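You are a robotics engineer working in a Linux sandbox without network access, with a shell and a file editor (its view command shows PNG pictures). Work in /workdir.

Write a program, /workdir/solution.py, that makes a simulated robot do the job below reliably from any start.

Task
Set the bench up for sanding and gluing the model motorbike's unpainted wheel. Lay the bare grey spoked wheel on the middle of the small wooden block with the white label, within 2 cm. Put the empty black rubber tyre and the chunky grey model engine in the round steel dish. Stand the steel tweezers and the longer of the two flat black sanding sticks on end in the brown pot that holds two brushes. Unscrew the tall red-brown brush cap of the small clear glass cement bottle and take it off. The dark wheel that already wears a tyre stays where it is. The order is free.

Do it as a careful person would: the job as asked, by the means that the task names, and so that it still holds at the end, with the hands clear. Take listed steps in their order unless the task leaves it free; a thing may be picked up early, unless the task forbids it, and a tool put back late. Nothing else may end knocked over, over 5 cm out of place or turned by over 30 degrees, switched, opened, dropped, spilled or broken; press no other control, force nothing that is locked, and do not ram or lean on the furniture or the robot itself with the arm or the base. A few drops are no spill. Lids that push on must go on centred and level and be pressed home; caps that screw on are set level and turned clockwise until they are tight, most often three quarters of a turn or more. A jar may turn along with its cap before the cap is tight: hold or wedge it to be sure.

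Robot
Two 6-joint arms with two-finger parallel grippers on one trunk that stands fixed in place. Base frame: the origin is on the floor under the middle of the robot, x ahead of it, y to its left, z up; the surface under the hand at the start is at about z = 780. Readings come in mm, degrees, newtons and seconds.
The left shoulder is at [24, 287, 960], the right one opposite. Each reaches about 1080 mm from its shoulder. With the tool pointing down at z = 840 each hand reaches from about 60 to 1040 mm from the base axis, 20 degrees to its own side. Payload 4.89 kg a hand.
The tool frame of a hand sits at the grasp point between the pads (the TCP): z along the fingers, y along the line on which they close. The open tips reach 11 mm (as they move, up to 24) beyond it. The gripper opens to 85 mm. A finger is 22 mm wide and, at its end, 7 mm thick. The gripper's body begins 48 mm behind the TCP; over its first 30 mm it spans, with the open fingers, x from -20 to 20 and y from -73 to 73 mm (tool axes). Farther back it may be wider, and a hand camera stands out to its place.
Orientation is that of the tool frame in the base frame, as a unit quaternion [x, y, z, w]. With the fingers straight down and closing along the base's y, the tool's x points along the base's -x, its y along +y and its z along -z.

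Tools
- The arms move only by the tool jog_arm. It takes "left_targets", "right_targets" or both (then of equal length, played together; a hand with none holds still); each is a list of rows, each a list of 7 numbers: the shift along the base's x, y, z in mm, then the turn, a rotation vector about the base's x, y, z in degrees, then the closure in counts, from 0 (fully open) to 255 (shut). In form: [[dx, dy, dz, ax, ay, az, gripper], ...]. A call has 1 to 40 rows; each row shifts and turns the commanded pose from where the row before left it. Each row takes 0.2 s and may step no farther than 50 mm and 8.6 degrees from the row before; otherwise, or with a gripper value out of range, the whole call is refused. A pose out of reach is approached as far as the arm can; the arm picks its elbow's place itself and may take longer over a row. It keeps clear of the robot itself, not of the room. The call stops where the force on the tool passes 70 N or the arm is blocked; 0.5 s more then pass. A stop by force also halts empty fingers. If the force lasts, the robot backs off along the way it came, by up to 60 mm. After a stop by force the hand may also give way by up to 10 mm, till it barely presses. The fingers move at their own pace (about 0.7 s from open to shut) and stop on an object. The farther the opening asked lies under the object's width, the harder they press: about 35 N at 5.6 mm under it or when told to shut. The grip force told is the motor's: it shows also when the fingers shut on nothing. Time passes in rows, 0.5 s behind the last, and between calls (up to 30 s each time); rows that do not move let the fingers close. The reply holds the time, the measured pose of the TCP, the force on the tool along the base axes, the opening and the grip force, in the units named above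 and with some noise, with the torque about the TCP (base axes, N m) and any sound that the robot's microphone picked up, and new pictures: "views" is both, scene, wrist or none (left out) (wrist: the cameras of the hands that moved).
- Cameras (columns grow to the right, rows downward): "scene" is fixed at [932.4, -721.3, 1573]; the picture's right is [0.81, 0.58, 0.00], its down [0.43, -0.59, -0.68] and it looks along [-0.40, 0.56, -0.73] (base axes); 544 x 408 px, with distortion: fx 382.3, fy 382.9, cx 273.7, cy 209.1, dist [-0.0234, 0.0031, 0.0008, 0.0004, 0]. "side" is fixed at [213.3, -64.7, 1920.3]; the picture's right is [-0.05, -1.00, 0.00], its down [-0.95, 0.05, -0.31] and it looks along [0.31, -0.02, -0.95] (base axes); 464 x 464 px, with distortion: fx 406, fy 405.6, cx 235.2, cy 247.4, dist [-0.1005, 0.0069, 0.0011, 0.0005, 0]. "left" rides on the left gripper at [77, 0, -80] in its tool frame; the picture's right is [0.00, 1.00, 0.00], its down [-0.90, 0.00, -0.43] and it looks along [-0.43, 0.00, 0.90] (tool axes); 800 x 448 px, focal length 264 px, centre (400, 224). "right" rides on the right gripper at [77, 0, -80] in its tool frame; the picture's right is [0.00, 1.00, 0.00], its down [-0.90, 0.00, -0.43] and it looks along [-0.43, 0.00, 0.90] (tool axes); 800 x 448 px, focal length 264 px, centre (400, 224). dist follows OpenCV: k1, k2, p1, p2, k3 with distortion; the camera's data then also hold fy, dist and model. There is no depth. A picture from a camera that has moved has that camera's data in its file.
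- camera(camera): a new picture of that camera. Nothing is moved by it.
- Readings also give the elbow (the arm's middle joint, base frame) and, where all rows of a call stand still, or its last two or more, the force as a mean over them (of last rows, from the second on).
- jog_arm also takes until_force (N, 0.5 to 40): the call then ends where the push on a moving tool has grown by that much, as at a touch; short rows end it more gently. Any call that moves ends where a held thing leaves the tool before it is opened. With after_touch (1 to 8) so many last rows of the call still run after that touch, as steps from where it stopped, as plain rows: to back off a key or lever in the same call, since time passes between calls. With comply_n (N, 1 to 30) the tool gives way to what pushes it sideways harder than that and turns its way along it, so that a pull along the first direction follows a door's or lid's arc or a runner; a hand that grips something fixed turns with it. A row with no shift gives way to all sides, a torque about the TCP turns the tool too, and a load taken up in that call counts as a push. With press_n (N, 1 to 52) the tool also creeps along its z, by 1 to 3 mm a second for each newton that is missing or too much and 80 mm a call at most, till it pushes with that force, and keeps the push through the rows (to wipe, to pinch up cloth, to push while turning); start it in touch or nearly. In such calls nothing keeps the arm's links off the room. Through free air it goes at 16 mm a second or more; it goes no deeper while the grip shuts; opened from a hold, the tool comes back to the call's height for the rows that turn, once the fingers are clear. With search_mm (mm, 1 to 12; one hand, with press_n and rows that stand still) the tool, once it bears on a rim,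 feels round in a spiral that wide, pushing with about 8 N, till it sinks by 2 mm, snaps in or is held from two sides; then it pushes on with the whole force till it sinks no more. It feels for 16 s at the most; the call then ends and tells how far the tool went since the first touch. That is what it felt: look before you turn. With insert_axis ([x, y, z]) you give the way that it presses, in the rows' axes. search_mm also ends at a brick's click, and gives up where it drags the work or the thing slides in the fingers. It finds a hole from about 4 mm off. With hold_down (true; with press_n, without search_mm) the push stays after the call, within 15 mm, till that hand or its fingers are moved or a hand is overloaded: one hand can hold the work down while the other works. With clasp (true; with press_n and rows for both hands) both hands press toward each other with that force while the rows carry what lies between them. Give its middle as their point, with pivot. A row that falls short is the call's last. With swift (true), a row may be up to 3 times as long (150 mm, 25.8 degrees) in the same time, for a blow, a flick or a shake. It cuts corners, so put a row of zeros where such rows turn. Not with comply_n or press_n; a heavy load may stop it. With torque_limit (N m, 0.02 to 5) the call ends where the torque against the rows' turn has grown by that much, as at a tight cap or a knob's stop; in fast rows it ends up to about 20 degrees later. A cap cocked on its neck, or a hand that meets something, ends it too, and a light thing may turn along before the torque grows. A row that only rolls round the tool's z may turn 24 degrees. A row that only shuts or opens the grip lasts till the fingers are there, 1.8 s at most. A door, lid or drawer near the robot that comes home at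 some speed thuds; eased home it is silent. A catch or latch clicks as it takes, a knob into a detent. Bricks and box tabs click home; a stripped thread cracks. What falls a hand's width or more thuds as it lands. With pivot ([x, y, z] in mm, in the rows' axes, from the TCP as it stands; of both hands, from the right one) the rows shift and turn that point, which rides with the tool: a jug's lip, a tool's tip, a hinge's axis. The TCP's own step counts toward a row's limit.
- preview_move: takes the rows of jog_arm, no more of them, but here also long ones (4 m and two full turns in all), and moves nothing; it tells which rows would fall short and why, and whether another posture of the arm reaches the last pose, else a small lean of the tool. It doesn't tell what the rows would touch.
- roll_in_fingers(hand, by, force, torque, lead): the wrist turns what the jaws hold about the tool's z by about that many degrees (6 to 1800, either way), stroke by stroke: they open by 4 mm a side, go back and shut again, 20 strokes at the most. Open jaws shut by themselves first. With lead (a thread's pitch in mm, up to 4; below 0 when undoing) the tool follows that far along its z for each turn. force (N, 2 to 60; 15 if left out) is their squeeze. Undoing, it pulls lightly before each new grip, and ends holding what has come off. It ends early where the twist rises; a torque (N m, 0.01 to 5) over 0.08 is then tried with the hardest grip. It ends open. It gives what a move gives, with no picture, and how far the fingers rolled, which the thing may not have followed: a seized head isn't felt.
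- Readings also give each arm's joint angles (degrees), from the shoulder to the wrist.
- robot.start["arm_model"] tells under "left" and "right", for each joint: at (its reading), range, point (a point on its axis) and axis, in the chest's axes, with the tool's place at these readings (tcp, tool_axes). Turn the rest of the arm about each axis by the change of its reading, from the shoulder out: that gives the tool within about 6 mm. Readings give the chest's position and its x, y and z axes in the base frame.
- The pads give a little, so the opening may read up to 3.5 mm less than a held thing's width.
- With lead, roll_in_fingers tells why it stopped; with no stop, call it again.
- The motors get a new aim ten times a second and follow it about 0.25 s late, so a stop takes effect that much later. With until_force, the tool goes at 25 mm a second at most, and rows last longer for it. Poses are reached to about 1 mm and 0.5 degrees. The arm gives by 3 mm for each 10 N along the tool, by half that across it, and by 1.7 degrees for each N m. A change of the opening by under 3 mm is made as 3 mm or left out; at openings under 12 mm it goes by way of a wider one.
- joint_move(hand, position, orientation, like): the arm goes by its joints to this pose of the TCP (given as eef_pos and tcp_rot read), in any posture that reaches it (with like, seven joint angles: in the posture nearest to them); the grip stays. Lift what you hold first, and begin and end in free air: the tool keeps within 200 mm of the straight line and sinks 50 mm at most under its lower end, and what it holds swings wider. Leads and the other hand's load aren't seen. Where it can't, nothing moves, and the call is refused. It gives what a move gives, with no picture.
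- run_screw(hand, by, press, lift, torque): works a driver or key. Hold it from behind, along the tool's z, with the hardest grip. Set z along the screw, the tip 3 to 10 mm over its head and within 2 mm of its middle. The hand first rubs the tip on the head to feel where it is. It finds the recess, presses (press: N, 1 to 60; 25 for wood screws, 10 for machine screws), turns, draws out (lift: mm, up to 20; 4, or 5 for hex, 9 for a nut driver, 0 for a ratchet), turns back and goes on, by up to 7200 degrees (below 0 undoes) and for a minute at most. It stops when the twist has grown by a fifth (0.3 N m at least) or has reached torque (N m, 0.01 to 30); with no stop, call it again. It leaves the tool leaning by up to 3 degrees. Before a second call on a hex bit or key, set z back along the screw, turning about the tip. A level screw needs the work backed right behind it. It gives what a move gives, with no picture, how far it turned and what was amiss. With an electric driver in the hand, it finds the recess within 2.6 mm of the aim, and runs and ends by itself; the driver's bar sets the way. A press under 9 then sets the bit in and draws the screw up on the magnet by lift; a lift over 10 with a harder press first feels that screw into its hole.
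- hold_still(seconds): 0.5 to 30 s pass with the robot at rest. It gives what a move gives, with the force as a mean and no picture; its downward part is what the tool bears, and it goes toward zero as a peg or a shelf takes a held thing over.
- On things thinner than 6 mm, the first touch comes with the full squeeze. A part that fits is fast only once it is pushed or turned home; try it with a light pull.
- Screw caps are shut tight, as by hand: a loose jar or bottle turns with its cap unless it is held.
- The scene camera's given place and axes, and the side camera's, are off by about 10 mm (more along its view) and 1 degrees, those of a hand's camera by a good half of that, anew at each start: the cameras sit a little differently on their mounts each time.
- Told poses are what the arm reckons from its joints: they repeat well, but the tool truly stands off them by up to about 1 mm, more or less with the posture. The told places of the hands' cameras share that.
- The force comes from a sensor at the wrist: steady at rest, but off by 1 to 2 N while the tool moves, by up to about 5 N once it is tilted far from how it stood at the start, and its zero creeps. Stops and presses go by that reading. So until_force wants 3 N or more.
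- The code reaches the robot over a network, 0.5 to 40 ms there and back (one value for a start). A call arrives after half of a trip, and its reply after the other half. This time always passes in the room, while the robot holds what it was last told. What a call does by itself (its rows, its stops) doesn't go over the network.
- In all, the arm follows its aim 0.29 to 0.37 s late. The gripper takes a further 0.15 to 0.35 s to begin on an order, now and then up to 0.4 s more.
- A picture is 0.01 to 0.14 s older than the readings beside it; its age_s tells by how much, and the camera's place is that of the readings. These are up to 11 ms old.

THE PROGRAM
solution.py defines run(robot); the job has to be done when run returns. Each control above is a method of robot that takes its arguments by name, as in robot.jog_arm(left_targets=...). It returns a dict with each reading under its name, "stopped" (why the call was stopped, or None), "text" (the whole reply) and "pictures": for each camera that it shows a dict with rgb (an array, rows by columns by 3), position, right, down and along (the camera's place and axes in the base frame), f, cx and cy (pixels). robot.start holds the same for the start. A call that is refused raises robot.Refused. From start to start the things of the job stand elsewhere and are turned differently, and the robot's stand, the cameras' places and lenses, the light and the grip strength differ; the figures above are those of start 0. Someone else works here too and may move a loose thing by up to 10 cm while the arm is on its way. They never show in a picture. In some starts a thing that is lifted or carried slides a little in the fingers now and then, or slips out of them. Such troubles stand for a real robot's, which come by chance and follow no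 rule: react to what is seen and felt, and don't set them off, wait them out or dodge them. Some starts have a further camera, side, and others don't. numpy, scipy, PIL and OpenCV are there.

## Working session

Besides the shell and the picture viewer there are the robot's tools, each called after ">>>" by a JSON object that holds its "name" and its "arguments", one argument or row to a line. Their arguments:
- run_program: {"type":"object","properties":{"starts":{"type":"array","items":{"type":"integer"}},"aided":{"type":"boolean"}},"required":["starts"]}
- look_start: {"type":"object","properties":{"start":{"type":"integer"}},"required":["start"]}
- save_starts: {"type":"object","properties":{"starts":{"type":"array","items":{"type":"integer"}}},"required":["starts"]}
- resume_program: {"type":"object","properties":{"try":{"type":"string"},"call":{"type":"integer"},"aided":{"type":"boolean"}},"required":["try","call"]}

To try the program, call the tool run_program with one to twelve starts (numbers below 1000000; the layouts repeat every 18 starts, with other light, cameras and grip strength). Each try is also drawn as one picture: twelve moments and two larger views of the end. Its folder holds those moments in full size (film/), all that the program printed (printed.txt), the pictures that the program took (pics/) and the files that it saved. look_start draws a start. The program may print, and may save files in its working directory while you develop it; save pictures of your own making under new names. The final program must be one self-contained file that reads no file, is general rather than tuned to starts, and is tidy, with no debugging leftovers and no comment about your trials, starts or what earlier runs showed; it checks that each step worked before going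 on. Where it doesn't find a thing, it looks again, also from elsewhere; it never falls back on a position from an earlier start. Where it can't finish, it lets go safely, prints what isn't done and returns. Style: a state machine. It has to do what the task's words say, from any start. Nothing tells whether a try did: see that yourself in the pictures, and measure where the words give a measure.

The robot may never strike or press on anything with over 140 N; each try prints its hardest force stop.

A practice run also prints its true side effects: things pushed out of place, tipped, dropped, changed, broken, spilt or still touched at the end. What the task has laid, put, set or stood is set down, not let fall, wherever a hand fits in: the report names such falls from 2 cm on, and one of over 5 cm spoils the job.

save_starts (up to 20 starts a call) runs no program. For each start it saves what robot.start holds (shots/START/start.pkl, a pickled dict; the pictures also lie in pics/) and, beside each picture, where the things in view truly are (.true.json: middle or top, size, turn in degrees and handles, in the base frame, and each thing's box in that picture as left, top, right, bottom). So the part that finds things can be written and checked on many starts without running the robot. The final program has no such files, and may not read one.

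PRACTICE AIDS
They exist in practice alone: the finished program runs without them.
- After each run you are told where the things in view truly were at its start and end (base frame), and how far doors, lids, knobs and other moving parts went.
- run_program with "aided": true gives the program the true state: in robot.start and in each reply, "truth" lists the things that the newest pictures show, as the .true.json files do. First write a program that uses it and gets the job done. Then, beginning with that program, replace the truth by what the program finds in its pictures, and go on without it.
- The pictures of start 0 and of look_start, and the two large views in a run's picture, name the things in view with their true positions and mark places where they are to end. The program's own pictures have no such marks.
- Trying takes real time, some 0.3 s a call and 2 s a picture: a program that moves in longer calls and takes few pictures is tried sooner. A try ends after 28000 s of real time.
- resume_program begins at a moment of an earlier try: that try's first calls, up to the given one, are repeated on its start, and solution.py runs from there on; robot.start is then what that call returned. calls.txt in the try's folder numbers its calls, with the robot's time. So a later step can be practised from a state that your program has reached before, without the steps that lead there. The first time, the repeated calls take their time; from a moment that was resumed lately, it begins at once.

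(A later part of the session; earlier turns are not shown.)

```bash
cd /workdir && cat src/40_bench.py
```

```text
# ---------------------------------------------------------------------------- knowing the bench

# Poses of the left hand from which the bench is surveyed; the right hand mirrors them.
SURVEY = np.array([(470, 350, 1020, 20, -20), (340, 170, 1020, -20, -15), (480, 60, 1020, -40, 0), (560, 180, 1000, 50, 0),
                   (640, 120, 1000, -60, -20), (730, 110, 990, 35, -5), (770, 20, 980, -15, 10)], float)
LAMP_SURVEY = np.array([(640, 120, 1090, 30, 85), (600, 220, 1100, 30, 85), (480, 300, 1090, 30, 85)], float)
SURVEY_GRID = Grid(200.0, -600.0, 450, 600, 2.0)
UNSEEN = BENCH + 60     # how high things are taken to stand where no picture tells
BLOCK_TOP, DISH_FLOOR, POT_FLOOR = 16.0, 14.0, 9.0                      # heights over their feet
LEDGES = {BLOCK: (BLOCK_TOP,), DISH: (DISH_FLOOR, 41.0), POT: (85.0,)}  # on which a stray thing may come to lie


def find_lamp(views):
    """The middle of the lamp's head, just behind the brightest patch that all views agree on; or None."""
    places = np.moveaxis(np.mgrid[600:1000:6, 340:800:6, 1100:1240:6], 0, -1).astype(float)
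    glow = []
    for view in views:
        light = view.rgb.mean(2)
        stand_out = (cv2.GaussianBlur(light, (0, 0), 10) - cv2.GaussianBlur(light, (0, 0), 35)) * view.free
        glow.append(pick(stand_out, view.project(places).reshape(len(places), -1, 2)).reshape(places.shape[:-1]))
    glow = np.min(glow, 0)
    return places[glow > 0.85 * glow.max()].mean(0) + [-12, 15, 15] if glow.max() > 25 else None


class Bench:
    """Where the things are, and the looking that finds it out."""

    def __init__(self, rig):
        self.rig = rig
        self.heights = np.full((BENCH_GRID.rows, BENCH_GRID.cols), UNSEEN)
        self.leads = {shape: [] for shape in SHAPES}    # places where a thing may be
        self.spots = {}                                 # where each thing was last seen
        self.doubted = {}                               # where a glance last failed to confirm a thing
        self.handled = set()                            # things that have been lifted, and so may lie on others
        self.placed = {}                                # for each cargo that has been set down, the side of its goal
        self.scan = None                                # the latest close look

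    @staticmethod
    def under(place, radius):
        return np.linalg.norm(BENCH_GRID.points() - place[:2], axis=-1) < radius

    def footprint(self, shape):
        """The cells under a thing and just around it."""
        return np.any([self.under(self.spots[shape].point(x, y, 0), radius + 7) for x, y, radius, _ in shape.body], 0)

    def shape_relief(self, without=None):
        """Gives the rig the measured heights with the known things on them, less one that is to be taken."""
        height = self.heights.copy()
        if without:
            cells = self.footprint(without)
            height[cells] = np.minimum(height[cells], self.spots[without].at[2])
        cylinders = [(spot.point(x, y, top), radius + 1) for shape, spot in self.spots.items() if shape is not without
                     for x, y, radius, top in shape.body]
        for cargo, side in self.placed.items():
            out, radius, top = cargo.heap
            cylinders.append((self.spots[cargo.goal].at + out * heading(side) + [0, 0, top], radius))
        for top, radius in cylinders:
            cells = self.under(top, radius)
            height[cells] = np.maximum(height[cells], top[2])
        self.rig.relief = Relief(height)

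    def remove(self, shape):
        """Forgets a thing's place once it has been lifted from there."""
        cells = self.footprint(shape)
        self.heights[cells] = np.minimum(self.heights[cells], self.spots.pop(shape).at[2])
        self.leads[shape] = []
        self.handled.add(shape)
        self.shape_relief()

    def measure(self, scan):
        measured = scan.heights()
        top = ndimage.maximum_filter(np.maximum(np.nan_to_num(measured), scan.litter() * (MAT + 5)), 2)
        seen = np.pad(ndimage.binary_erosion(~np.isnan(measured), iterations=3)[1:-1, 1:-1], 1)
        known = scan.grid.sample(seen.astype(float), BENCH_GRID.points()) > 0.99
        self.heights[known] = scan.grid.sample(top, BENCH_GRID.points())[known]

    def sightings(self, scan, shape):
        """The likeliest spots of a thing in a scan, the best first."""
        found = scan.find(shape, MAT - 1, 4, 4)
        if shape in self.handled:
            found += scan.find(shape, MAT + 8, 5, 2)
            for goal, ledges in LEDGES.items():
                if goal in self.spots and scan.grid.holds(self.spots[goal].at):
                    foot = self.spots[goal].at
                    near = Scan(scan.views, Grid.around(foot, 143.5, 1.5))
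                    found += [spot for ledge in ledges for spot in near.find(shape, foot[2] + ledge, 4, 2) if spot.distance(foot) < 70]
        return sorted(found, key=lambda spot: -spot.score)

    def views_from(self, arm, poses):
        """Pictures from those of some poses that a hand can get to."""
        views = []
        self.rig.park(self.rig.other(arm))
        for pose in poses:
            with suppress(NoWay):
                self.rig.travel(arm, pose)
                views.append(self.rig.look(arm))
        return views

    def survey_with(self, arm, aside):
        """Views of one side of the bench. They also tell how the camera sits, and more are taken till they agree."""
        views = []
        for shift in aside + np.array([0, -30, 30]):
            views += self.views_from(arm, (SURVEY + [0, shift, 0, shift / 2, 0]) * [1, -arm.inward, 1, -arm.inward, 1])
            mount = adjust(views, np.zeros(6), (1, 6))
            if mount is not None:
                self.rig.mounts.setdefault(arm.name, mount)
                for view in views:
                    view.mask_robot(13)
                break
        return views

    def survey(self, shapes, aside=0.0):
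        """Looks over the whole bench with both hands, and notes where the given things may be."""
        rig = self.rig
        views = self.survey_with(rig.left, aside)
        if rig.lamp is LAMP_CORNER:
            upward = self.views_from(rig.left, LAMP_SURVEY)
            lamp = find_lamp(upward) if len(upward) > 1 else None
            rig.lamp = LAMP_CORNER if lamp is None else lamp
        scan = Scan(views + self.survey_with(rig.right, aside), SURVEY_GRID)
        self.measure(scan)
        for shape in shapes:
            self.leads[shape] = self.sightings(scan, shape)
            if shape not in self.handled:
                self.spots[shape] = self.leads[shape][0]
        self.shape_relief()

    def viewpoints(self, point):
        """A hand, and four poses around a point from which it sees the point well; the best choices first."""
        rig = self.rig
        first, second = sorted((rig.left, rig.right), key=lambda arm: np.linalg.norm(arm.pose[:2] - point[:2]) - 2000 * len(arm.load))
        bother = {first: 0, second: 200 if len(first.load) else 22}
        options = itertools.product(bother, (190, 230, 160, 280), (0, -15, 15, -30, -42), range(-180, 181, 20))
        for arm, height, tilt, turn in sorted(options, key=lambda o: bother[o[0]] + abs(o[1] - 190) / 2 + abs(o[2]) + abs(o[3]) / 5):
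            yaw, back = bearing(point[:2] - arm.base[:2]) + turn, height * np.tan(np.radians(tilt + 13))
            eyes = [point + [0, 0, height] - heading(yaw) * (back + a) + heading(yaw + 90) * b for a, b in ((50, 0), (0, 70), (-50, 0), (0, -70))]
            poses = np.array([pose_with(eye, CAMERA_IN_TOOL, yaw, tilt) for eye in eyes])
            if rig.gaps(arm, poses, other_pose=rig.other(arm).rest).min() > CLEAR + 2:
                yield arm, poses

    def inspect(self, point):
        """Looks closely at a point from all sides, and tells whether that could be done."""
        for arm, poses in itertools.islice(self.viewpoints(point), 3):
            views = self.views_from(arm, poses)
            if len(views) > 2:
                self.scan = Scan(views, Grid.around(point, 161.5, 1.5))
                self.measure(self.scan)
                self.shape_relief()
                return True
        return False

    def suspect(self, shape, place):
        """Notes that a thing was near a place, but may have been moved or have rolled away from it."""
        place = np.array([*place[:2], MAT])
        around = [Spot(place + 130 * heading(angle), 0.0, shape.least) for angle in range(0, 360, 90)]
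        others = [Spot(lead.at, lead.turn, min(lead.score, shape.least - 0.01)) for lead in self.leads[shape] if lead.distance(place) > 140]
        self.leads[shape] = [Spot(place, 0.0, 1.0), *around, *others]

    def locate(self, shape):
        """Follows up the leads of a thing until one that has been seen closely beats all others."""
        for _ in range(10):
            leads = [lead for lead in self.leads[shape] if lead.score >= shape.least - (0 if lead.close else 0.15)]
            if not leads:
                break
            lead, *self.leads[shape] = sorted(leads, key=lambda lead: -lead.score - (0 if lead.close else 0.06))
            if lead.close:
                self.leads[shape].append(lead)
                self.spots[shape] = lead
                self.shape_relief()
                return lead
            if self.inspect(lead.point(0, 0, shape.height * 0.8)):
                self.note(shape, lead.at)
        raise Lost(shape)

    def note(self, shape, centre):
        """Takes what the latest close look shows of a thing in place of the leads near its centre."""
        found = self.sightings(self.scan, shape)
        for spot in found:
            spot.close = spot.distance(centre) < 60
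        kept = [lead for lead in self.leads[shape] if lead.distance(centre) > 90 or lead.close]
        self.leads[shape] = kept + [spot for spot in found if spot.score > shape.least - 0.1]

    def confirm(self, arm, shape, hover):
        """Takes a hand to where it sees a thing from near a hover pose, and insists that the thing has stayed put."""
        rig, spot = self.rig, self.spots[shape]
        point, yaw, tilt = spot.point(0, 0, shape.height), hover[3], np.clip(hover[4], -35, 20)
        eye = point + 115 * ([0, 0, 1] - heading(yaw) * np.tan(np.radians(min(tilt + 22, 25))))
        sights = [rig.above(arm, pose) for pose in (pose_with(eye, CAMERA_IN_TOOL, yaw, tilt), raised(hover, 30), hover)]
        rig.travel(arm, sights[np.argmax(rig.gaps(arm, sights)[0] > 2)])
        view = rig.look(arm)
        seen = fit([view], shape, Spot(spot.at, spot.turn), (spot.at[2], spot.at[2]), (0.5, 0.4))
        plain, visible = (values[0, :shape.wanted] for values in showing([view], shape, seen.pose))
        stayed = seen.distance(spot.at) < 5 and plain.sum() / (np.sum(visible / (visible + 0.1)) + 0.5) > shape.least - 0.05
        found_again = shape in self.doubted and self.doubted[shape].distance(spot.at) < 4
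        if not stayed and not found_again:
            self.doubted[shape] = spot
            self.suspect(shape, spot.at)
            raise Moved(f"the {shape.name} is no longer where it was")

    def has_arrived(self, cargo):
        """Tells from the latest close look, which was of its goal, whether a thing is in its place."""
        seen, goal = self.sightings(self.scan, cargo.shape)[0], self.spots[cargo.goal]
        if cargo.in_place(seen, goal):
            return True
        self.suspect(cargo.shape, (seen if seen.score > cargo.shape.least else goal).at)
        self.placed.pop(cargo, None)
        return False

    def revisit(self, shape):
        """Looks closely at a thing once more."""
        self.suspect(shape, self.spots[shape].at)
        return self.locate(shape)
```

```bash
cd /workdir && cat src/50_cargo.py
```

```text
# ---------------------------------------------------------------------------- ways to take and to set down

def pad_point(width, tilt, depth):
    """The middle of that part of a pad which lies within a depth of its lowest point: in the tool frame, and its height."""
    x, z = np.meshgrid(np.linspace(-11, 11, 45), tip_reach(width) - np.linspace(0, 37, 75))
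    height = -x * np.sin(np.radians(tilt)) - z * np.cos(np.radians(tilt))
    height -= height.min()
    low = height <= depth
    return np.array([x[low].mean(), 0.0, z[low].mean()]), height[low].mean()


@dataclass
class Grasp:
    """A way to hold a thing: the hand's pose, and how the thing then lies in the tool frame."""
    arm: Arm
    pose: np.ndarray
    spot: Spot
    contact: np.ndarray     # where the pads bear on it, in the tool frame
    droop: float = 0.0      # how far it has swung about that point since

    def in_tool(self, x, y, z):
        point = tool_axes(self.pose).T @ (self.spot.point(x, y, z) - self.pose[:3])
        return self.contact + Rotation.from_rotvec([0, -self.droop, 0], degrees=True).apply(point - self.contact)


@dataclass
class Seat:
    """A way to set a thing down: the hand's pose, where that puts the thing from the middle of its goal, and a merit."""
    pose: np.ndarray
    offset: np.ndarray
    merit: float = 0.0


class Cargo:
    """A thing that has to go into or onto another."""
    shape = goal = None
    width = leeway = gape = 0.0     # the opening that holds it, by how much that may differ, and the opening on the way
    tips = depth = 0.0              # how far the fingertips stay above the ground, and how far the pads reach up the thing
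    tilts = (0, 15, -15, 28)
    early = 9.0                     # how far above its seat it may come to rest
    release = ((9, 45),)            # stage by stage: how far the fingers open to let go, and how far they then draw back
    heap = ()                       # the room it takes at its goal: distance from the middle, radius, height

    def holds(self, spot):
        """Places between the pads (x, y in the thing's frame), each with a yaw of the hand."""
        raise NotImplementedError

    def seats(self, grasp, goal, taken):
        """The ways to set the thing down, given the sides of the goal (as bearings) that are taken."""
        raise NotImplementedError

    def grasps(self, arm, spot):
        for tilt in self.tilts:
            contact, height = pad_point(self.width, tilt, self.depth)
            for (x, y), yaw in self.holds(spot):
                point = spot.point(x, y, self.tips + height)
                for unwrapped in arm.yaws(yaw, point):
                    yield Grasp(arm, pose_with(point, contact, unwrapped, tilt), spot, contact)

    def balls(self, grasp):
        """The held thing as balls in the tool frame that reach no lower than its foot."""
        radii = np.minimum(self.shape.body[:, 2], 24)
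        return np.array([[*grasp.in_tool(x, y, min(radius, top * 0.9)), radius] for (x, y, _, top), radius in zip(self.shape.body, radii)])

    def droop(self, rig, grasp):
        """How far the held thing has swung in the fingers; that matters to a long one only."""
        return grasp.droop

    def in_place(self, seen, goal):
        """Whether the thing, let go at its goal, is in it: it is not seen lying beside it or across its rim."""
        return seen.score < self.shape.least or (seen.distance(goal.at) < 40 and seen.at[2] < goal.at[2] + self.goal.height - 8)


class Wheel(Cargo):
    shape, goal, heap = WHEEL, BLOCK, (0, 30, 32)
    width, leeway, gape, tips, depth = 56, 3.5, 69, 2, 11

    def holds(self, spot):
        return [((0, 0), yaw) for yaw in range(0, 360, 15)]

    def seats(self, grasp, goal, taken):
        return [Seat(pose_with(goal.point(0, 0, BLOCK_TOP), grasp.in_tool(0, 0, 0), yaw, grasp.pose[4]), np.zeros(3)) for yaw in range(0, 360, 20)]

    def in_place(self, seen, goal):
        return seen.score > self.shape.least and seen.distance(goal.at) < 12


class Engine(Cargo):
    """Held across its crankcase, and laid to one side of the dish's floor."""
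    shape, goal, heap = ENGINE, DISH, (14, 30, 42)
    width, leeway, gape, tips, depth = 28, 4.5, 46, 8, 13

    def holds(self, spot):
        return [((0, 0), spot.turn + turn) for turn in (0, 180)]

    def seats(self, grasp, goal, taken):
        return [Seat(pose_with(goal.point(0, 0, DISH_FLOOR) + 14 * heading(side), grasp.in_tool(-6, 0, 0), side + turn, grasp.pose[4]), 14 * heading(side))
                for side in range(0, 360, 20) for turn in (-90, 90)]


class Tyre(Cargo):
    """Held by its wall, and leant on the engine from the other side of the dish."""
    shape, goal, heap = TYRE, DISH, (0, 36, 62)
    width, leeway, gape, tips, depth = 8.5, 4.5, 26, 1, 11
    early, release = 30.0, ((9, 9), (10, 40))

    def holds(self, spot):
        return [(26 * heading(side - spot.turn)[:2], side + turn) for side in range(0, 360, 20) for turn in (-90, 90)]

    def seats(self, grasp, goal, taken):
        wall = bearing(-tool_axes(grasp.pose) @ grasp.in_tool(0, 0, 6))
        turn = 90 * np.sign(wrap(grasp.pose[3] - wall))
        sides = [(taken[0] + 180 + off, -abs(off) / 5) for off in (0, -20, 20, -40, 40)] if taken else [(side, 0) for side in range(0, 360, 20)]
        return [Seat(pose_with(goal.point(0, 0, DISH_FLOOR) + heading(side) / 2, grasp.in_tool(0, 0, 0), side + turn, grasp.pose[4]), heading(side) / 2, merit)
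                for side, merit in sides]


class LongTool(Cargo):
    """Held near one end by a slanting hand, turned upright, and stood beside the brushes, leaning a little outwards."""
    goal = POT
    length = inset = 0.0
    ends = skews = ()       # the ends by which it may be held (the sign of x), and how far it may be turned off the pot's wall
    tips, early, release = 0.7, 18.0, ((10, 45),)
    places = ((0, 22, 0), (0, 18, -4), (0, 26, -4), (-8, 21, -5), (8, 21, -5))      # along the brushes, beside them, merit
    lean = 6.0

    def holds(self, spot):
        return [((end * (self.length / 2 - self.inset), 0), spot.turn + turn) for end in self.ends for turn in (0, 180)]

    def foot(self, grasp):
        """The free end, in the tool frame."""
        return max((grasp.in_tool(end * self.length / 2, 0, 2) for end in (-1, 1)), key=np.linalg.norm)

    def grasps(self, arm, spot):
        return (grasp for grasp in super().grasps(arm, spot) if self.foot(grasp)[2] > grasp.contact[2])

    def seats(self, grasp, goal, taken):
        foot = self.foot(grasp)
        upright = np.degrees(np.arctan2(*(foot - grasp.contact)[::2]))
        seats = []
        for sign, (x, y, merit), skew, turn in itertools.product((-1, 1), self.places, self.skews, (0, 180)):
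            side, place = goal.turn + 90 * sign, goal.point(x, sign * y, POT_FLOOR)
            crowded = any(abs(wrap(side - other)) < 60 for other in taken)
            pose = pose_with(place, foot, side + skew + turn, upright + (self.lean if turn else -self.lean))
            seats.append(Seat(pose, place - goal.at, merit - abs(skew) / 8 - 12 * crowded))
        return seats


class Tweezers(LongTool):
    shape, ends, skews, heap = TWEEZERS, (-1,), (0, -25, 25, -50, 50), (36, 30, 113)
    length, inset, width, leeway, gape, depth = 105, 14, 3.5, 2.4, 17, 6
    tilts = (-30, -20, -40, 30)


class Stick(LongTool):
    shape, ends, skews, heap = STICK, (-1, 1), (0, -20, 20), (36, 38, 143)
    length, inset, width, leeway, gape, depth = 135, 20, 21.5, 3, 33, 3.5
    tilts = (-30, -20, -40)

    def droop(self, rig, grasp):
        """Follows the stick's edges in the hand's picture: the farther it has swung, the sooner they end."""
        view, pose = rig.look(grasp.arm), grasp.arm.measured(rig.reply)

        def pixels(points):
            return view.project(pose[:3] + points @ tool_axes(pose).T)

        shares = np.arange(0.3, 1.25, 0.005)
        axis = grasp.contact + (self.foot(grasp) - grasp.contact) * shares[:, None]
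        shifts = np.array([near + (far - near) * shares for near in np.arange(-3, 3.1, 0.5) for far in near + np.arange(-5, 5.1, 0.5)])
        support = 0
        for side in (-self.width / 2, self.width / 2):
            lines = pixels(axis + (side + shifts)[..., None] * [0, 1, 0])
            support = support + np.cumsum(edge_along(view, lines[:, :-1], lines[:, 1:]) - 0.35, 1).max(0)
        angles = np.arange(0, 25, 0.5)
        feet = pixels(np.array([self.foot(replace(grasp, droop=angle)) for angle in angles]))
        scores = np.interp(-feet[:, 1], -pixels(axis)[1:, 1], support) - 0.1 * np.abs(angles - grasp.droop)
        return angles[np.argmax(scores)] if scores.max() > 40 else grasp.droop


def ease(rig, arm, poses, opening, weights):
    """How comfortable each pose is; minus infinity where the arm can't take it.

    The weights tell how much it matters that the hand, and the fingertips, are clear of things on the bench."""
    free, hand, tips = rig.gaps(arm, poses, opening, rig.other(arm).rest)
    turned = np.abs(np.asarray(poses)[:, 3] - [bearing(pose[:2] - arm.base[:2]) for pose in poses])
    merit = np.minimum(free, 25) / 3 + weights[0] * np.minimum(hand, 5) + weights[1] * np.minimum(tips, 0) - turned / 40
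    return np.where((free > 3) & (hand > -8), merit, -np.inf)


def choose_seat(rig, cargo, grasp, goal, taken, refused=()):
    """The best way to set a held thing down, unlike those that were refused before; or None."""
    arm = grasp.arm
    seats = [replace(seat, pose=np.r_[seat.pose[:3], yaw, seat.pose[4]]) for seat in cargo.seats(grasp, goal, taken)
             for yaw in arm.yaws(seat.pose[3], seat.pose)]
    if not seats:
        return None
    poses, offsets = np.array([seat.pose for seat in seats]), np.array([seat.offset for seat in seats])
    merits = np.minimum(ease(rig, arm, poses, cargo.width, (1, 0)), ease(rig, arm, raised(poses, cargo.goal.height + 25), cargo.width, (0, 0)) + 3)
    merits += [seat.merit - abs(seat.pose[3] - grasp.pose[3]) / 60 for seat in seats]
    for seat in refused:
        merits -= 2 * (np.abs(poses[:, 3] - seat.pose[3]) < 12) + 1.5 * (np.linalg.norm(offsets - seat.offset, axis=1) < 4)
    load, arm.load = arm.load, cargo.balls(grasp)
    hovers = ((k, rig.above(arm, poses[k], 20)) for k in np.argsort(-merits)[:30] if np.isfinite(merits[k]))
    best = next((k for k, hover in hovers if np.isfinite(ease(rig, arm, [hover], cargo.width, (0, 0))[0])), None)
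    arm.load = load
    return None if best is None else replace(seats[best], merit=merits[best])


def choose_grasp(rig, cargo, spot, goal, taken, failed):
    """The best grasp from which the thing can be set down as well, unlike those that have failed; or None."""
    best, best_merit = None, -np.inf
    for arm in (rig.left, rig.right):
        grasps = list(cargo.grasps(arm, spot))
        poses = np.array([grasp.pose for grasp in grasps])
        merits = np.minimum(ease(rig, arm, poses, cargo.gape, (1, 1.5)), ease(rig, arm, raised(poses, 50), cargo.gape, (0, 0)) + 5)
        merits -= np.abs(poses[:, 4] - cargo.tilts[0]) / 3
        for grasp in failed:
            alike = (np.abs(wrap(poses[:, 3] - grasp.pose[3], 180)) < 25) & (np.linalg.norm(poses[:, :2] - grasp.pose[:2], axis=1) < 15)
            merits -= alike * (6 + 4 * (grasp.arm is arm) + 4 * (np.abs(poses[:, 3:] - grasp.pose[3:]).max(1) < 5))
        for k in np.argsort(-merits):
            if merits[k] + 10 < best_merit or not np.isfinite(merits[k]):
                break
            seat = choose_seat(rig, cargo, grasps[k], goal, taken)
            if seat and merits[k] + seat.merit > best_merit:
                best, best_merit = grasps[k], merits[k] + seat.merit
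    return best
```

```bash
cd /workdir && cat src/55_cap.py src/60_job.py; cat dev/wrap.py; cat build.sh
```

```text
# ---------------------------------------------------------------------------- the bottle and its cap

BOTTLE_WIDTH, CAP_WIDTH = 41.0, 27.5
CAP_GRIP = np.array([0, 0, tip_reach(CAP_WIDTH) - 4])       # where the cap is held, in the tool frame
STROKE = 60.0           # how far the cap is turned with one grip
PITCH = 2.7             # how far it rises in a full turn


def holding_pose(bottle, yaw):
    """The hand that holds the bottle comes in nearly level, and takes it low down."""
    return pose_with(bottle.point(0, 0, 16.5), [0, 0, tip_reach(BOTTLE_WIDTH) - 7], yaw, -60)


def turning_pose(bottle, yaw, up=0.0):
    """The hand that turns the cap leans the other way, and swings about the bottle's axis."""
    return pose_with(bottle.point(0, 0, 51 + up), CAP_GRIP, yaw, 35)


def choose_hands(rig, bottle, failed):
    """The best way for two hands to meet at the bottle, as (holder, its yaw, turner, its yaw in mid stroke); or None."""
    best, best_merit = None, -np.inf
    for holder, direction in itertools.product((rig.left, rig.right), range(0, 360, 5)):
        turner = rig.other(holder)
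        for yaw in holder.yaws(direction, bottle.at):
            hold = holding_pose(bottle, yaw)
            merit = ease(rig, holder, [hold, drawn_back(hold, 30), drawn_back(hold, 60)], 62, (1, 1.5)).min()
            merit -= 15 * sum(abs(wrap(yaw - other)) < 15 for other in failed)
            for off in range(-80, 81, 10) if merit > best_merit else []:
                for middle in turner.yaws(direction + off, bottle.at):
                    poses = [turning_pose(bottle, middle + swing, up) for swing in (-STROKE / 2, 0, STROKE / 2) for up in (0, 55)]
                    alone = ease(rig, turner, poses, 38, (1, 0)).min()
                    together = rig.gaps(turner, poses, 38, hold, BOTTLE_WIDTH)[0].min()
                    total = min(merit, alone + 2, 1.5 * together + 12) - abs(off) / 100
                    if together > -4 and total > best_merit:
                        best, best_merit = (holder, yaw, turner, middle), total
    return best


def choose_cap_rest(rig, arm, bottle, refused):
    """A pose that lays the cap on its side on a bare, level patch near the bottle."""
    span = np.hypot(*np.mgrid[-7:8, -7:8]) * BENCH_GRID.cell
    highest = ndimage.maximum_filter(rig.relief.height, footprint=span <= 33)[::2, ::2].ravel()
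    places = BENCH_GRID.points()[::2, ::2].reshape(-1, 2)
    away = np.linalg.norm(places - bottle.at[:2], axis=-1)
    costs = np.where(away > 75, away / 20 + 2.5 * np.maximum(highest - MAT - 2, 0), np.inf)
    options = [(pose_with([*places[k], MAT + 13.5] + 15 * heading(yaw), CAP_GRIP, yaw, -55), costs[k])
               for k in np.argsort(costs)[:60] for direction in range(0, 360, 20) for yaw in arm.yaws(direction, places[k])]
    poses, costs = (np.array(column) for column in zip(*options))
    merits = np.minimum(ease(rig, arm, poses, 38, (1, 1)), ease(rig, arm, raised(poses, 60), 38, (0, 0)) + 5)
    merits -= costs + np.abs(poses[:, 3] - arm.pose[3]) / 40
    for pose in refused:
        merits -= 5 * (np.linalg.norm(poses[:, :2] - pose[:2], axis=1) < 30)
    if not np.isfinite(merits.max()):
        raise Setback("there is no place for the cap")
    best = [poses[k] for k in np.argsort(-merits)[:12] if np.isfinite(merits[k])]
    return next((pose for pose in best if len(next(rig.routes(arm, arm.pose, raised(pose, 18)), [])) == 3), best[0])


# ---------------------------------------------------------------------------- the job

ATTEMPTS = 10           # setbacks after which a part of the job is given up


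class Machine:
    """A state machine. Each state is a method that does one step, checks it, and returns the next state or None.

    It begins at start. A setback leads to recover, and too many of them to give_up."""

    def __init__(self, bench):
        self.bench, self.rig = bench, bench.rig
        self.done, self.setback, self.setbacks = False, None, 0

    def run(self):
        state = self.start
        while state and self.setbacks <= ATTEMPTS + 2:
            try:
                state = state()
            except (Setback, self.rig.robot.Refused) as setback:
                print(f"{state.__name__}: {setback}")
                self.setback, self.setbacks = setback, self.setbacks + 1
                state = self.recover if self.setbacks <= ATTEMPTS else self.give_up
        return self.done

    def search(self):
        """Looks over the whole bench again, from other places than before, for a thing that was not to be seen."""
        self.setbacks += 2
        self.bench.survey([self.setback.shape], 5.0 * self.setbacks)
        return self.start


class Transfer(Machine):
    """Takes one thing to its goal."""

    def __init__(self, bench, cargo):
        super().__init__(bench)
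        self.cargo, self.grasp, self.seat, self.side = cargo, None, None, 0.0
        self.failed, self.refused = [], []      # grasps and seats that have been tried
        self.taken = [side for other, side in bench.placed.items() if other.goal is cargo.goal]

    @property
    def arm(self):
        return self.grasp.arm

    def holding(self):
        return self.grasp is not None and self.rig.holding(self.arm, self.cargo.width, self.cargo.leeway)

    def check_hold(self):
        if not self.holding():
            raise Setback(f"the {self.cargo.shape.name} has left the fingers")

    def start(self):
        bench, cargo = self.bench, self.cargo
        if cargo in bench.placed:
            return self.check_place
        goal, spot = bench.locate(cargo.goal), bench.locate(cargo.shape)
        bench.shape_relief(cargo.shape)
        self.grasp = choose_grasp(self.rig, cargo, spot, goal, self.taken, self.failed)
        bench.shape_relief()
        if self.grasp is None:
            bench.suspect(cargo.shape, spot.at)
            raise Setback(f"no hand can take the {cargo.shape.name} to the {cargo.goal.name}")
        return self.approach

    def approach(self):
        rig, arm = self.rig, self.arm
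        rig.park(rig.other(arm))
        rig.grip(arm, self.cargo.gape)
        hover = rig.above(arm, self.grasp.pose, 20)
        self.bench.confirm(arm, self.cargo.shape, hover)
        rig.travel(arm, hover)
        return self.take

    def take(self):
        """Feels for the ground beside the thing, grips it at the right height above that, and lifts it."""
        rig, cargo, grasp, arm = self.rig, self.cargo, self.grasp, self.arm
        self.bench.suspect(cargo.shape, grasp.spot.at)
        swing = (tip_reach(cargo.width) - tip_reach(cargo.gape)) * np.cos(np.radians(grasp.pose[4]))
        ground = raised(grasp.pose, -cargo.tips - swing)
        rig.feel(arm, raised(ground, -10))
        rise = arm.pose[2] - ground[2] + 1
        if grasp.spot.at[2] > MAT + 4:
            rise = max(rise, 0)
        if abs(rise) > 8:
            raise Setback(f"the fingers did not come down beside the {cargo.shape.name}")
        grasp.pose, grasp.spot = raised(grasp.pose, rise), Spot(grasp.spot.at + [0, 0, rise], grasp.spot.turn)
        rig.move(arm, [grasp.pose], 4)
        if abs(rig.squeeze(arm, cargo.width) - cargo.width) > cargo.leeway:
            raise Setback(f"the fingers did not shut on the {cargo.shape.name}")
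        self.bench.remove(cargo.shape)
        arm.load = cargo.balls(grasp)
        rig.move(arm, [raised(grasp.pose, 15)], 8)
        return self.carry

    def plan_seat(self, goal):
        """Chooses how to set the thing down, and returns the pose from which it is lowered."""
        self.seat = choose_seat(self.rig, self.cargo, self.grasp, goal, self.taken, self.refused)
        if self.seat is None:
            raise NoWay(f"the {self.cargo.goal.name} is out of reach")
        return self.rig.above(self.arm, self.seat.pose, 20)

    def carry(self):
        self.check_hold()
        hover = self.plan_seat(self.bench.locate(self.cargo.goal))
        self.bench.confirm(self.arm, self.cargo.goal, hover)
        self.rig.travel(self.arm, hover)
        return self.line_up

    def line_up(self):
        """Makes up for any swing of the thing in the fingers."""
        cargo, grasp = self.cargo, self.grasp
        for _ in range(3):
            self.check_hold()
            droop = cargo.droop(self.rig, grasp)
            if abs(droop - grasp.droop) < 2:
                break
            grasp.droop = droop
            self.arm.load = cargo.balls(grasp)
            self.rig.travel(self.arm, self.plan_seat(self.bench.spots[cargo.goal]))
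        return self.set_down

    def set_down(self):
        cargo, late = self.cargo, 9.0
        left = self.rig.feel(self.arm, raised(self.seat.pose, -late), 3.5)
        self.check_hold()
        if left is None or left > late + cargo.early:
            self.bench.suspect(cargo.goal, self.bench.spots[cargo.goal].at)
            raise Setback(f"the {cargo.shape.name} did not come to rest in its place")
        self.bench.placed[cargo] = bearing(self.seat.offset)
        self.bench.shape_relief()
        self.rig.let_go(self.arm, cargo.release)
        return self.check_place

    def check_place(self):
        self.bench.revisit(self.cargo.goal)
        self.done = self.bench.has_arrived(self.cargo)
        if not self.done:
            raise Setback(f"the {self.cargo.shape.name} is not in its place")

    def put_back(self):
        """Sets the held thing down where it came from, or else where the hand is."""
        with suppress(NoWay):
            self.rig.travel(self.arm, self.rig.above(self.arm, self.grasp.pose, 20))
        self.note_loss()
        self.rig.put_down(self.arm)

    def note_loss(self):
        """Notes that the thing is to be looked for under the hand."""
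        pose = self.arm.pose
        self.bench.suspect(self.cargo.shape, pose[:3] + tool_axes(pose) @ self.grasp.in_tool(0, 0, 0))

    def recover(self):
        rig, bench, cargo = self.rig, self.bench, self.cargo
        moved, lost = isinstance(self.setback, Moved), isinstance(self.setback, Lost)
        if self.holding():
            rig.rise(self.arm)
            self.refused += [self.seat] if self.seat and not moved else []
            if self.seat and not lost and (moved or len(self.refused) % 4):
                return self.carry
            self.put_back()
        elif self.grasp:
            if len(self.arm.load):
                self.note_loss()
                self.arm.load = NO_LOAD
                if bench.leads[cargo.shape][0].distance(bench.spots[cargo.goal].at) < 45:
                    bench.placed[cargo] = bearing(self.seat.offset) if self.seat else 0.0
            rig.grip(self.arm, max(cargo.gape, self.arm.opening))
            rig.rise(self.arm)
        self.failed += [self.grasp] if self.grasp and not moved else []
        self.grasp = self.seat = None
        return self.search if lost else self.start

    def give_up(self):
        if self.holding():
            self.put_back()
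        for arm in (self.rig.left, self.rig.right):
            arm.load = NO_LOAD
            self.rig.grip(arm, max(self.cargo.gape, arm.opening))
            self.rig.rise(arm)


class Uncapping(Machine):
    """One hand holds the bottle while the other unscrews the cap, lifts it off and lays it down."""

    def __init__(self, bench):
        super().__init__(bench)
        self.bottle, self.holder, self.turner = None, self.rig.left, self.rig.right
        self.yaw = self.middle = 0.0            # the holder's yaw, and the turner's in mid stroke
        self.turned, self.lifted = 0.0, False
        self.failed, self.refused = [], []      # yaws of the holder and rests for the cap that have been tried

    def cap_pose(self, swing, up=0.0):
        return turning_pose(self.bottle, self.middle + swing, up)

    def start(self):
        if self.lifted:
            return self.check_cap
        self.bottle = self.bench.locate(BOTTLE)
        return self.hold_bottle

    def hold_bottle(self):
        rig, bench = self.rig, self.bench
        bench.shape_relief(BOTTLE)
        hands = choose_hands(rig, self.bottle, self.failed)
        bench.shape_relief()
        if hands is None:
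            bench.suspect(BOTTLE, self.bottle.at)
            raise Setback("the hands can't meet at the bottle")
        self.holder, self.yaw, self.turner, self.middle = hands
        rig.park(self.turner)
        rig.grip(self.holder, BOTTLE_WIDTH + 21)
        hold = holding_pose(self.bottle, self.yaw)
        bench.confirm(self.holder, BOTTLE, rig.above(self.holder, drawn_back(hold, 55)))
        bench.suspect(BOTTLE, self.bottle.at)
        rig.travel(self.holder, drawn_back(hold, 55))
        if rig.feel(self.holder, hold, 5) is not None:
            raise Setback("the fingers met something on their way to the bottle")
        if abs(rig.grip(self.holder, BOTTLE_WIDTH - 12) - BOTTLE_WIDTH) > 3:
            raise Setback("the fingers did not shut on the bottle")
        return self.reach_cap

    def reach_cap(self):
        rig, turner, first = self.rig, self.turner, self.cap_pose(-STROKE / 2)
        rig.grip(turner, CAP_WIDTH + 14)
        rig.travel(turner, rig.above(turner, first, 45))
        if rig.feel(turner, first, 5) is not None:
            raise Setback("the fingers met something on their way to the cap")
        self.turned = 0.0
        return self.turn_cap

    def turn_cap(self):
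        if abs(self.rig.grip(self.turner, CAP_WIDTH - 12) - CAP_WIDTH) > 3.5:
            raise Setback("the fingers did not shut on the cap")
        self.rig.move(self.turner, [self.cap_pose(swing - STROKE / 2, swing / 360 * PITCH) for swing in np.linspace(0, STROKE, 10)[1:]])
        self.turned += STROKE
        return self.lift_cap if self.turned > 400 else self.swing_back

    def swing_back(self):
        if self.turned > 900:
            raise Setback("the cap does not come loose")
        self.rig.grip(self.turner, CAP_WIDTH + 9)
        self.rig.move(self.turner, [self.cap_pose(STROKE / 2 - swing) for swing in np.linspace(0, STROKE, 10)[1:]])
        return self.turn_cap

    def pull_on_bottle(self):
        self.rig.reply = self.rig.robot.hold_still(seconds=0.5)
        return self.rig.reading(self.holder, "wrist_force")[2]

    def lift_cap(self):
        """Lifts the cap a little at first: if it is still on its thread, the hand on the bottle feels that."""
        rig, turner = self.rig, self.turner
        down, before = turner.pose, self.pull_on_bottle()
        rig.move(turner, [raised(down, 6)], 2)
        self.lifted = self.pull_on_bottle() - before < 2
        if not self.lifted or rig.feel(turner, raised(down, 54), 6) is not None:
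            rig.move(turner, [down], 2)
            return self.swing_back
        under = tool_axes(turner.pose).T @ [0, 0, -1.0]
        turner.load = np.array([[*(CAP_GRIP + depth * under), radius] for depth, radius in ((0, 14), (15, 14), (38, 5))])
        return self.release_bottle

    def at_bottle(self, arm):
        return self.bottle is not None and self.bottle.distance(arm.pose) < 50 and arm.pose[2] < self.bottle.at[2] + 110

    def release_bottle(self):
        if self.at_bottle(self.holder):
            self.rig.let_go(self.holder, [(19, 55)])
        self.rig.park(self.holder)
        return self.lay_cap if self.rig.holding(self.turner, CAP_WIDTH, 3.5) else self.check_cap

    def lay_cap(self):
        rig, turner = self.rig, self.turner
        rest = choose_cap_rest(rig, turner, self.bottle, self.refused)
        self.refused.append(rest)
        rig.travel(turner, raised(rest, 18))
        left = rig.feel(turner, raised(rest, -10), 3.5)
        if left is None or left > 20:
            raise Setback("the cap did not come to rest")
        rig.grip(turner, CAP_WIDTH + 10)
        turner.load = NO_LOAD
        rig.move(turner, [raised(turner.pose, 40)], 10)
        return self.check_cap

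    def check_cap(self):
        self.turner.load = NO_LOAD
        if not self.bench.inspect(self.bottle.point(0, 0, BOTTLE.height)):
            raise Setback("the bottle is out of sight")
        cap = fit(self.bench.scan.views, BOTTLE, self.bottle, self.bottle.at[2] + np.array([-3, 12]))
        self.done = self.lifted = cap.score < BOTTLE.least - 0.1
        if not self.done:
            raise Setback("the cap is still on the bottle")

    def withdraw(self):
        """Takes the empty hands off the cap and the bottle."""
        self.turner.load = NO_LOAD
        if self.at_bottle(self.turner):
            self.rig.grip(self.turner, CAP_WIDTH + 14)
            self.rig.move(self.turner, [raised(self.turner.pose, 45)], 10)
        if self.at_bottle(self.holder):
            self.rig.let_go(self.holder, [(19, 55)])
        for arm in (self.turner, self.holder):
            self.rig.rise(arm)

    def recover(self):
        if self.rig.holding(self.turner, CAP_WIDTH, 3.5):
            self.rig.rise(self.turner)
            return self.release_bottle
        self.withdraw()
        self.failed += [] if self.lifted or isinstance(self.setback, Moved) else [self.yaw]
        return self.search if isinstance(self.setback, Lost) else self.start

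    def give_up(self):
        if self.rig.holding(self.turner, CAP_WIDTH, 3.5):
            if self.at_bottle(self.holder):
                self.rig.let_go(self.holder, [(19, 55)])
            self.rig.put_down(self.turner)
        self.withdraw()


class Job(Machine):
    """Surveys the bench, does the parts of the job one by one, and looks them over again."""

    def __init__(self, robot):
        super().__init__(Bench(Rig(robot)))
        self.waiting = [Wheel(), Engine(), Tyre(), Tweezers(), Stick()]
        self.arrived, self.cap_off = dict.fromkeys(self.waiting, False), False

    def start(self):
        self.bench.survey(SHAPES)
        return self.move_next

    def move_next(self):
        if not self.waiting:
            return self.uncap
        cargo = self.waiting.pop(0)
        self.arrived[cargo] = Transfer(self.bench, cargo).run()
        return self.move_next

    def uncap(self):
        self.cap_off = Uncapping(self.bench).run()
        return self.review

    def review(self):
        """Sees that nothing has left its place in the meantime, and takes back to it what has."""
        for goal in LEDGES:
            cargoes = [cargo for cargo in self.bench.placed if cargo.goal is goal]
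            if cargoes:
                self.bench.revisit(goal)
            for cargo in [cargo for cargo in cargoes if not self.bench.has_arrived(cargo)]:
                self.arrived[cargo] = Transfer(self.bench, cargo).run()
        return self.finish

    def finish(self):
        for arm in (self.rig.left, self.rig.right):
            self.rig.park(arm)

    def recover(self):
        for arm in (self.rig.left, self.rig.right):
            self.rig.rise(arm)
        return self.start if self.waiting else self.finish

    def give_up(self):
        return None

    def report(self):
        undone = [f"the {cargo.shape.name} is not at the {cargo.goal.name}" for cargo, arrived in self.arrived.items() if not arrived]
        undone += [] if self.cap_off else ["the cap is not off the bottle"]
        return "Not done: " + "; ".join(undone) if undone else "The job is done."


def run(robot):
    job = Job(robot)
    job.run()
    print(job.report())


# ======== development logging ========
import pickle, time, traceback
NAMES={'wheel':'grey spoked wheel','tyre':'black rubber tyre','engine':'grey model engine','tweezers':'steel tweezers','sanding stick':'broad sanding stick','cement bottle':'glass cement bottle','wooden block':'wooden display base','steel dish':'steel parts dish','brush pot':'brush pot'}
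np.set_printoptions(suppress=True, precision=1, linewidth=200)
import builtins
LOG = open('log.txt', 'w'); CALLS = open('replies.txt', 'w')
def print(*a, **k):
    line = ' '.join(str(x) for x in a); LOG.write(line + '\n'); LOG.flush()
    if not line.startswith((' ', '[')) or line.startswith('      !'): builtins.print(line[:200])
class Proxy:
    def __init__(s, robot):
        s.r, s.start, s.Refused, s.T, s.n, s.t, s.views, s.tag = robot, robot.start, robot.Refused, {}, 0, 0, [], ''
        s.note(robot.start)
    def note(s, rep):
        s.t = rep.get('t', s.t)
        for t in rep.get('truth') or []:
            p = t.get('centre') or t.get('top')
            if p is None: continue
            o = s.T.get(t['name'])
            if o is not None:
                q = o.get('centre') or o.get('top')
                if np.linalg.norm(np.subtract(p, q)) > 3 and t['name'] not in ('tweezer leg', 'dish'): print(f"      ~{s.n} {t['name']} {np.array(q)} -> {np.array(p)} yaw {o.get('yaw')}->{t.get('yaw')}")
            s.T[t['name']] = t
    def __getattr__(s, name):
        def call(**k):
            rep = getattr(s.r, name)(**k); s.n += 1; s.note(rep)
            CALLS.write(f"== {s.n} {name} {s.tag}\n{rep.get('text', '')}\n")
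            if rep.get('stopped') and 'as was asked' not in rep['stopped']: print(f"      ! call {s.n}: {rep['stopped']}")
            extra = [l for l in rep.get('text', '').split('\n') if 'sound' in l.lower() or 'thud' in l.lower()]
            if extra: print(f"      ! call {s.n}: {extra}")
            return rep
        return call
    def err(s, shape, spot):
        t = s.T.get(NAMES[shape.name]) if shape.name != 'steel dish' else s.T.get('dish')
        if t is None: return ''
        c = np.array((t.get('centre') or t.get('top'))[:2]); yaw = t.get('yaw', 0)
        if shape is ENGINE: c = c + 7.2 * heading(yaw)[:2] + 1.3 * heading(yaw + 90)[:2]
        if shape is TWEEZERS: c = c - 2 * heading(yaw + 90)[:2]
        return f"err {spot.at[:2] - c} turn {wrap(spot.turn - yaw) if shape.turnable else 0:.0f}"
def patch(cls, name, after):
    if not hasattr(cls, name): return
    old = getattr(cls, name)
    def new(self, *a, **k):
        out = old(self, *a, **k); after(self, out, *a); return out
    setattr(cls, name, new)
def run(robot):
    P = Proxy(robot); t0 = time.time()
    def keep(rig, v, arm):
        d = {k: x for k, x in vars(v).items() if k not in ('tone', 'ink', 'edges', 'grain', 'free', 'rgb')}
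        P.views.append(dict(view=d, rgb=v.rgb, call=P.n, tag=P.tag, pose=arm.pose.copy(), load=arm.load.copy(), opening=float(rig.reading(arm, 'opening')), truth=dict(P.T))); v.log = d
    patch(Rig, 'look', keep)
    patch(View, 'remount', lambda v, *a: hasattr(v, 'log') and v.log.update(eye=v.eye, axes=v.axes))
    patch(Rig, 'feel', lambda rig, out, arm, *a: print(f"      feel {out if out is None else round(out, 1)} at {arm.pose}"))
    patch(Rig, 'squeeze', lambda rig, out, arm, *a: print(f"      squeeze {out} {rig.reading(arm, 'grip_force')}"))
    patch(Bench, 'note', lambda b, out, shape, c, *a: print(f"      look {shape.name} at {c[:2]}: " + ' '.join(f"{l.at[:2].round()}{l.score:.2f}{'c' if l.close else ''}" for l in b.leads[shape])))
    patch(Bench, 'locate', lambda b, out, shape, *a: print(f"      located {shape.name} {out.at} {out.turn:.0f} s {out.score:.2f} {P.err(shape, out)}"))
    patch(Stick, 'droop', lambda c, out, *a: print(f"      droop {out}"))
    def show_found(cls):
        patch(cls, 'in_place', lambda c, out, found, goal: print(f"      in_place {c.shape.name} {out} " + f"{(found.at - goal.at).round()}{found.score:.2f}"))
    show_found(Wheel); show_found(Cargo)
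    patch(Transfer, 'plan_seat', lambda j, out, *a: print(f"      seat {j.seat.pose} off {j.seat.offset} m {j.seat.merit:.1f}"))
    patch(Uncapping, 'hold_bottle', lambda j, out: print(f"      holder {j.holder.name} {j.yaw:.0f} turner {j.middle:.0f}"))
    patch(Uncapping, 'pull_on_bottle', lambda j, out: print(f"      pull {out}"))
    patch(Bench, 'survey', lambda b, out, shapes, *a: print(f"      lamp {b.rig.lamp} true {P.T.get('lamp head', {}).get('centre')} mounts {b.rig.mounts}\n" + '\n'.join(f"      {s.name}: " + ' '.join(f"{l.at[:2].round()}{l.score:.2f}" for l in b.leads[s]) + ' ' + (P.err(s, b.leads[s][0]) if b.leads[s] else '') for s in shapes)))
    patch(Transfer, 'start', lambda j, out: j.grasp and print(f"      grasp {j.arm.name} {j.grasp.pose}"))
    def trace(cls, name):
        old = getattr(cls, name)
        def new(self):
            P.tag = ('survey' if name == 'search' or (cls is Job and name == 'start') else name) + ':' + (self.cargo.shape.name if cls is Transfer else 'cap' if cls is Uncapping else '')
            print(f"[{P.n} t{P.t:.0f} r{time.time() - t0:.0f}] {P.tag}", flush=True); return old(self)
        new.__name__ = name; setattr(cls, name, new)
    for cls in (Job, Transfer, Uncapping):
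        for name in STATES:
            if hasattr(cls, name): trace(cls, name)
    try: job = Job(P); job.run(); print(job.report())
    except Exception: traceback.print_exc(); print(traceback.format_exc())
    CALLS.flush()
    pickle.dump(P.views, open('log.pkl', 'wb'))
    import resource; print(f"end calls {P.n} t {P.t:.0f} real {time.time() - t0:.0f} rss {resource.getrusage(0).ru_maxrss // 1024}")
STATES = 'start search approach take carry line_up set_down check_place hold_bottle reach_cap turn_cap lift_cap release_bottle lay_cap recover finish review give_up put_back check_cap'.split()
#!/bin/bash
cd /workdir; if [ "$1" = dev ]; then cat src/*.py dev/wrap.py > solution.py; else cat src/*.py > solution.py; fi; python3 -m py_compile solution.py && wc -l solution.py
```

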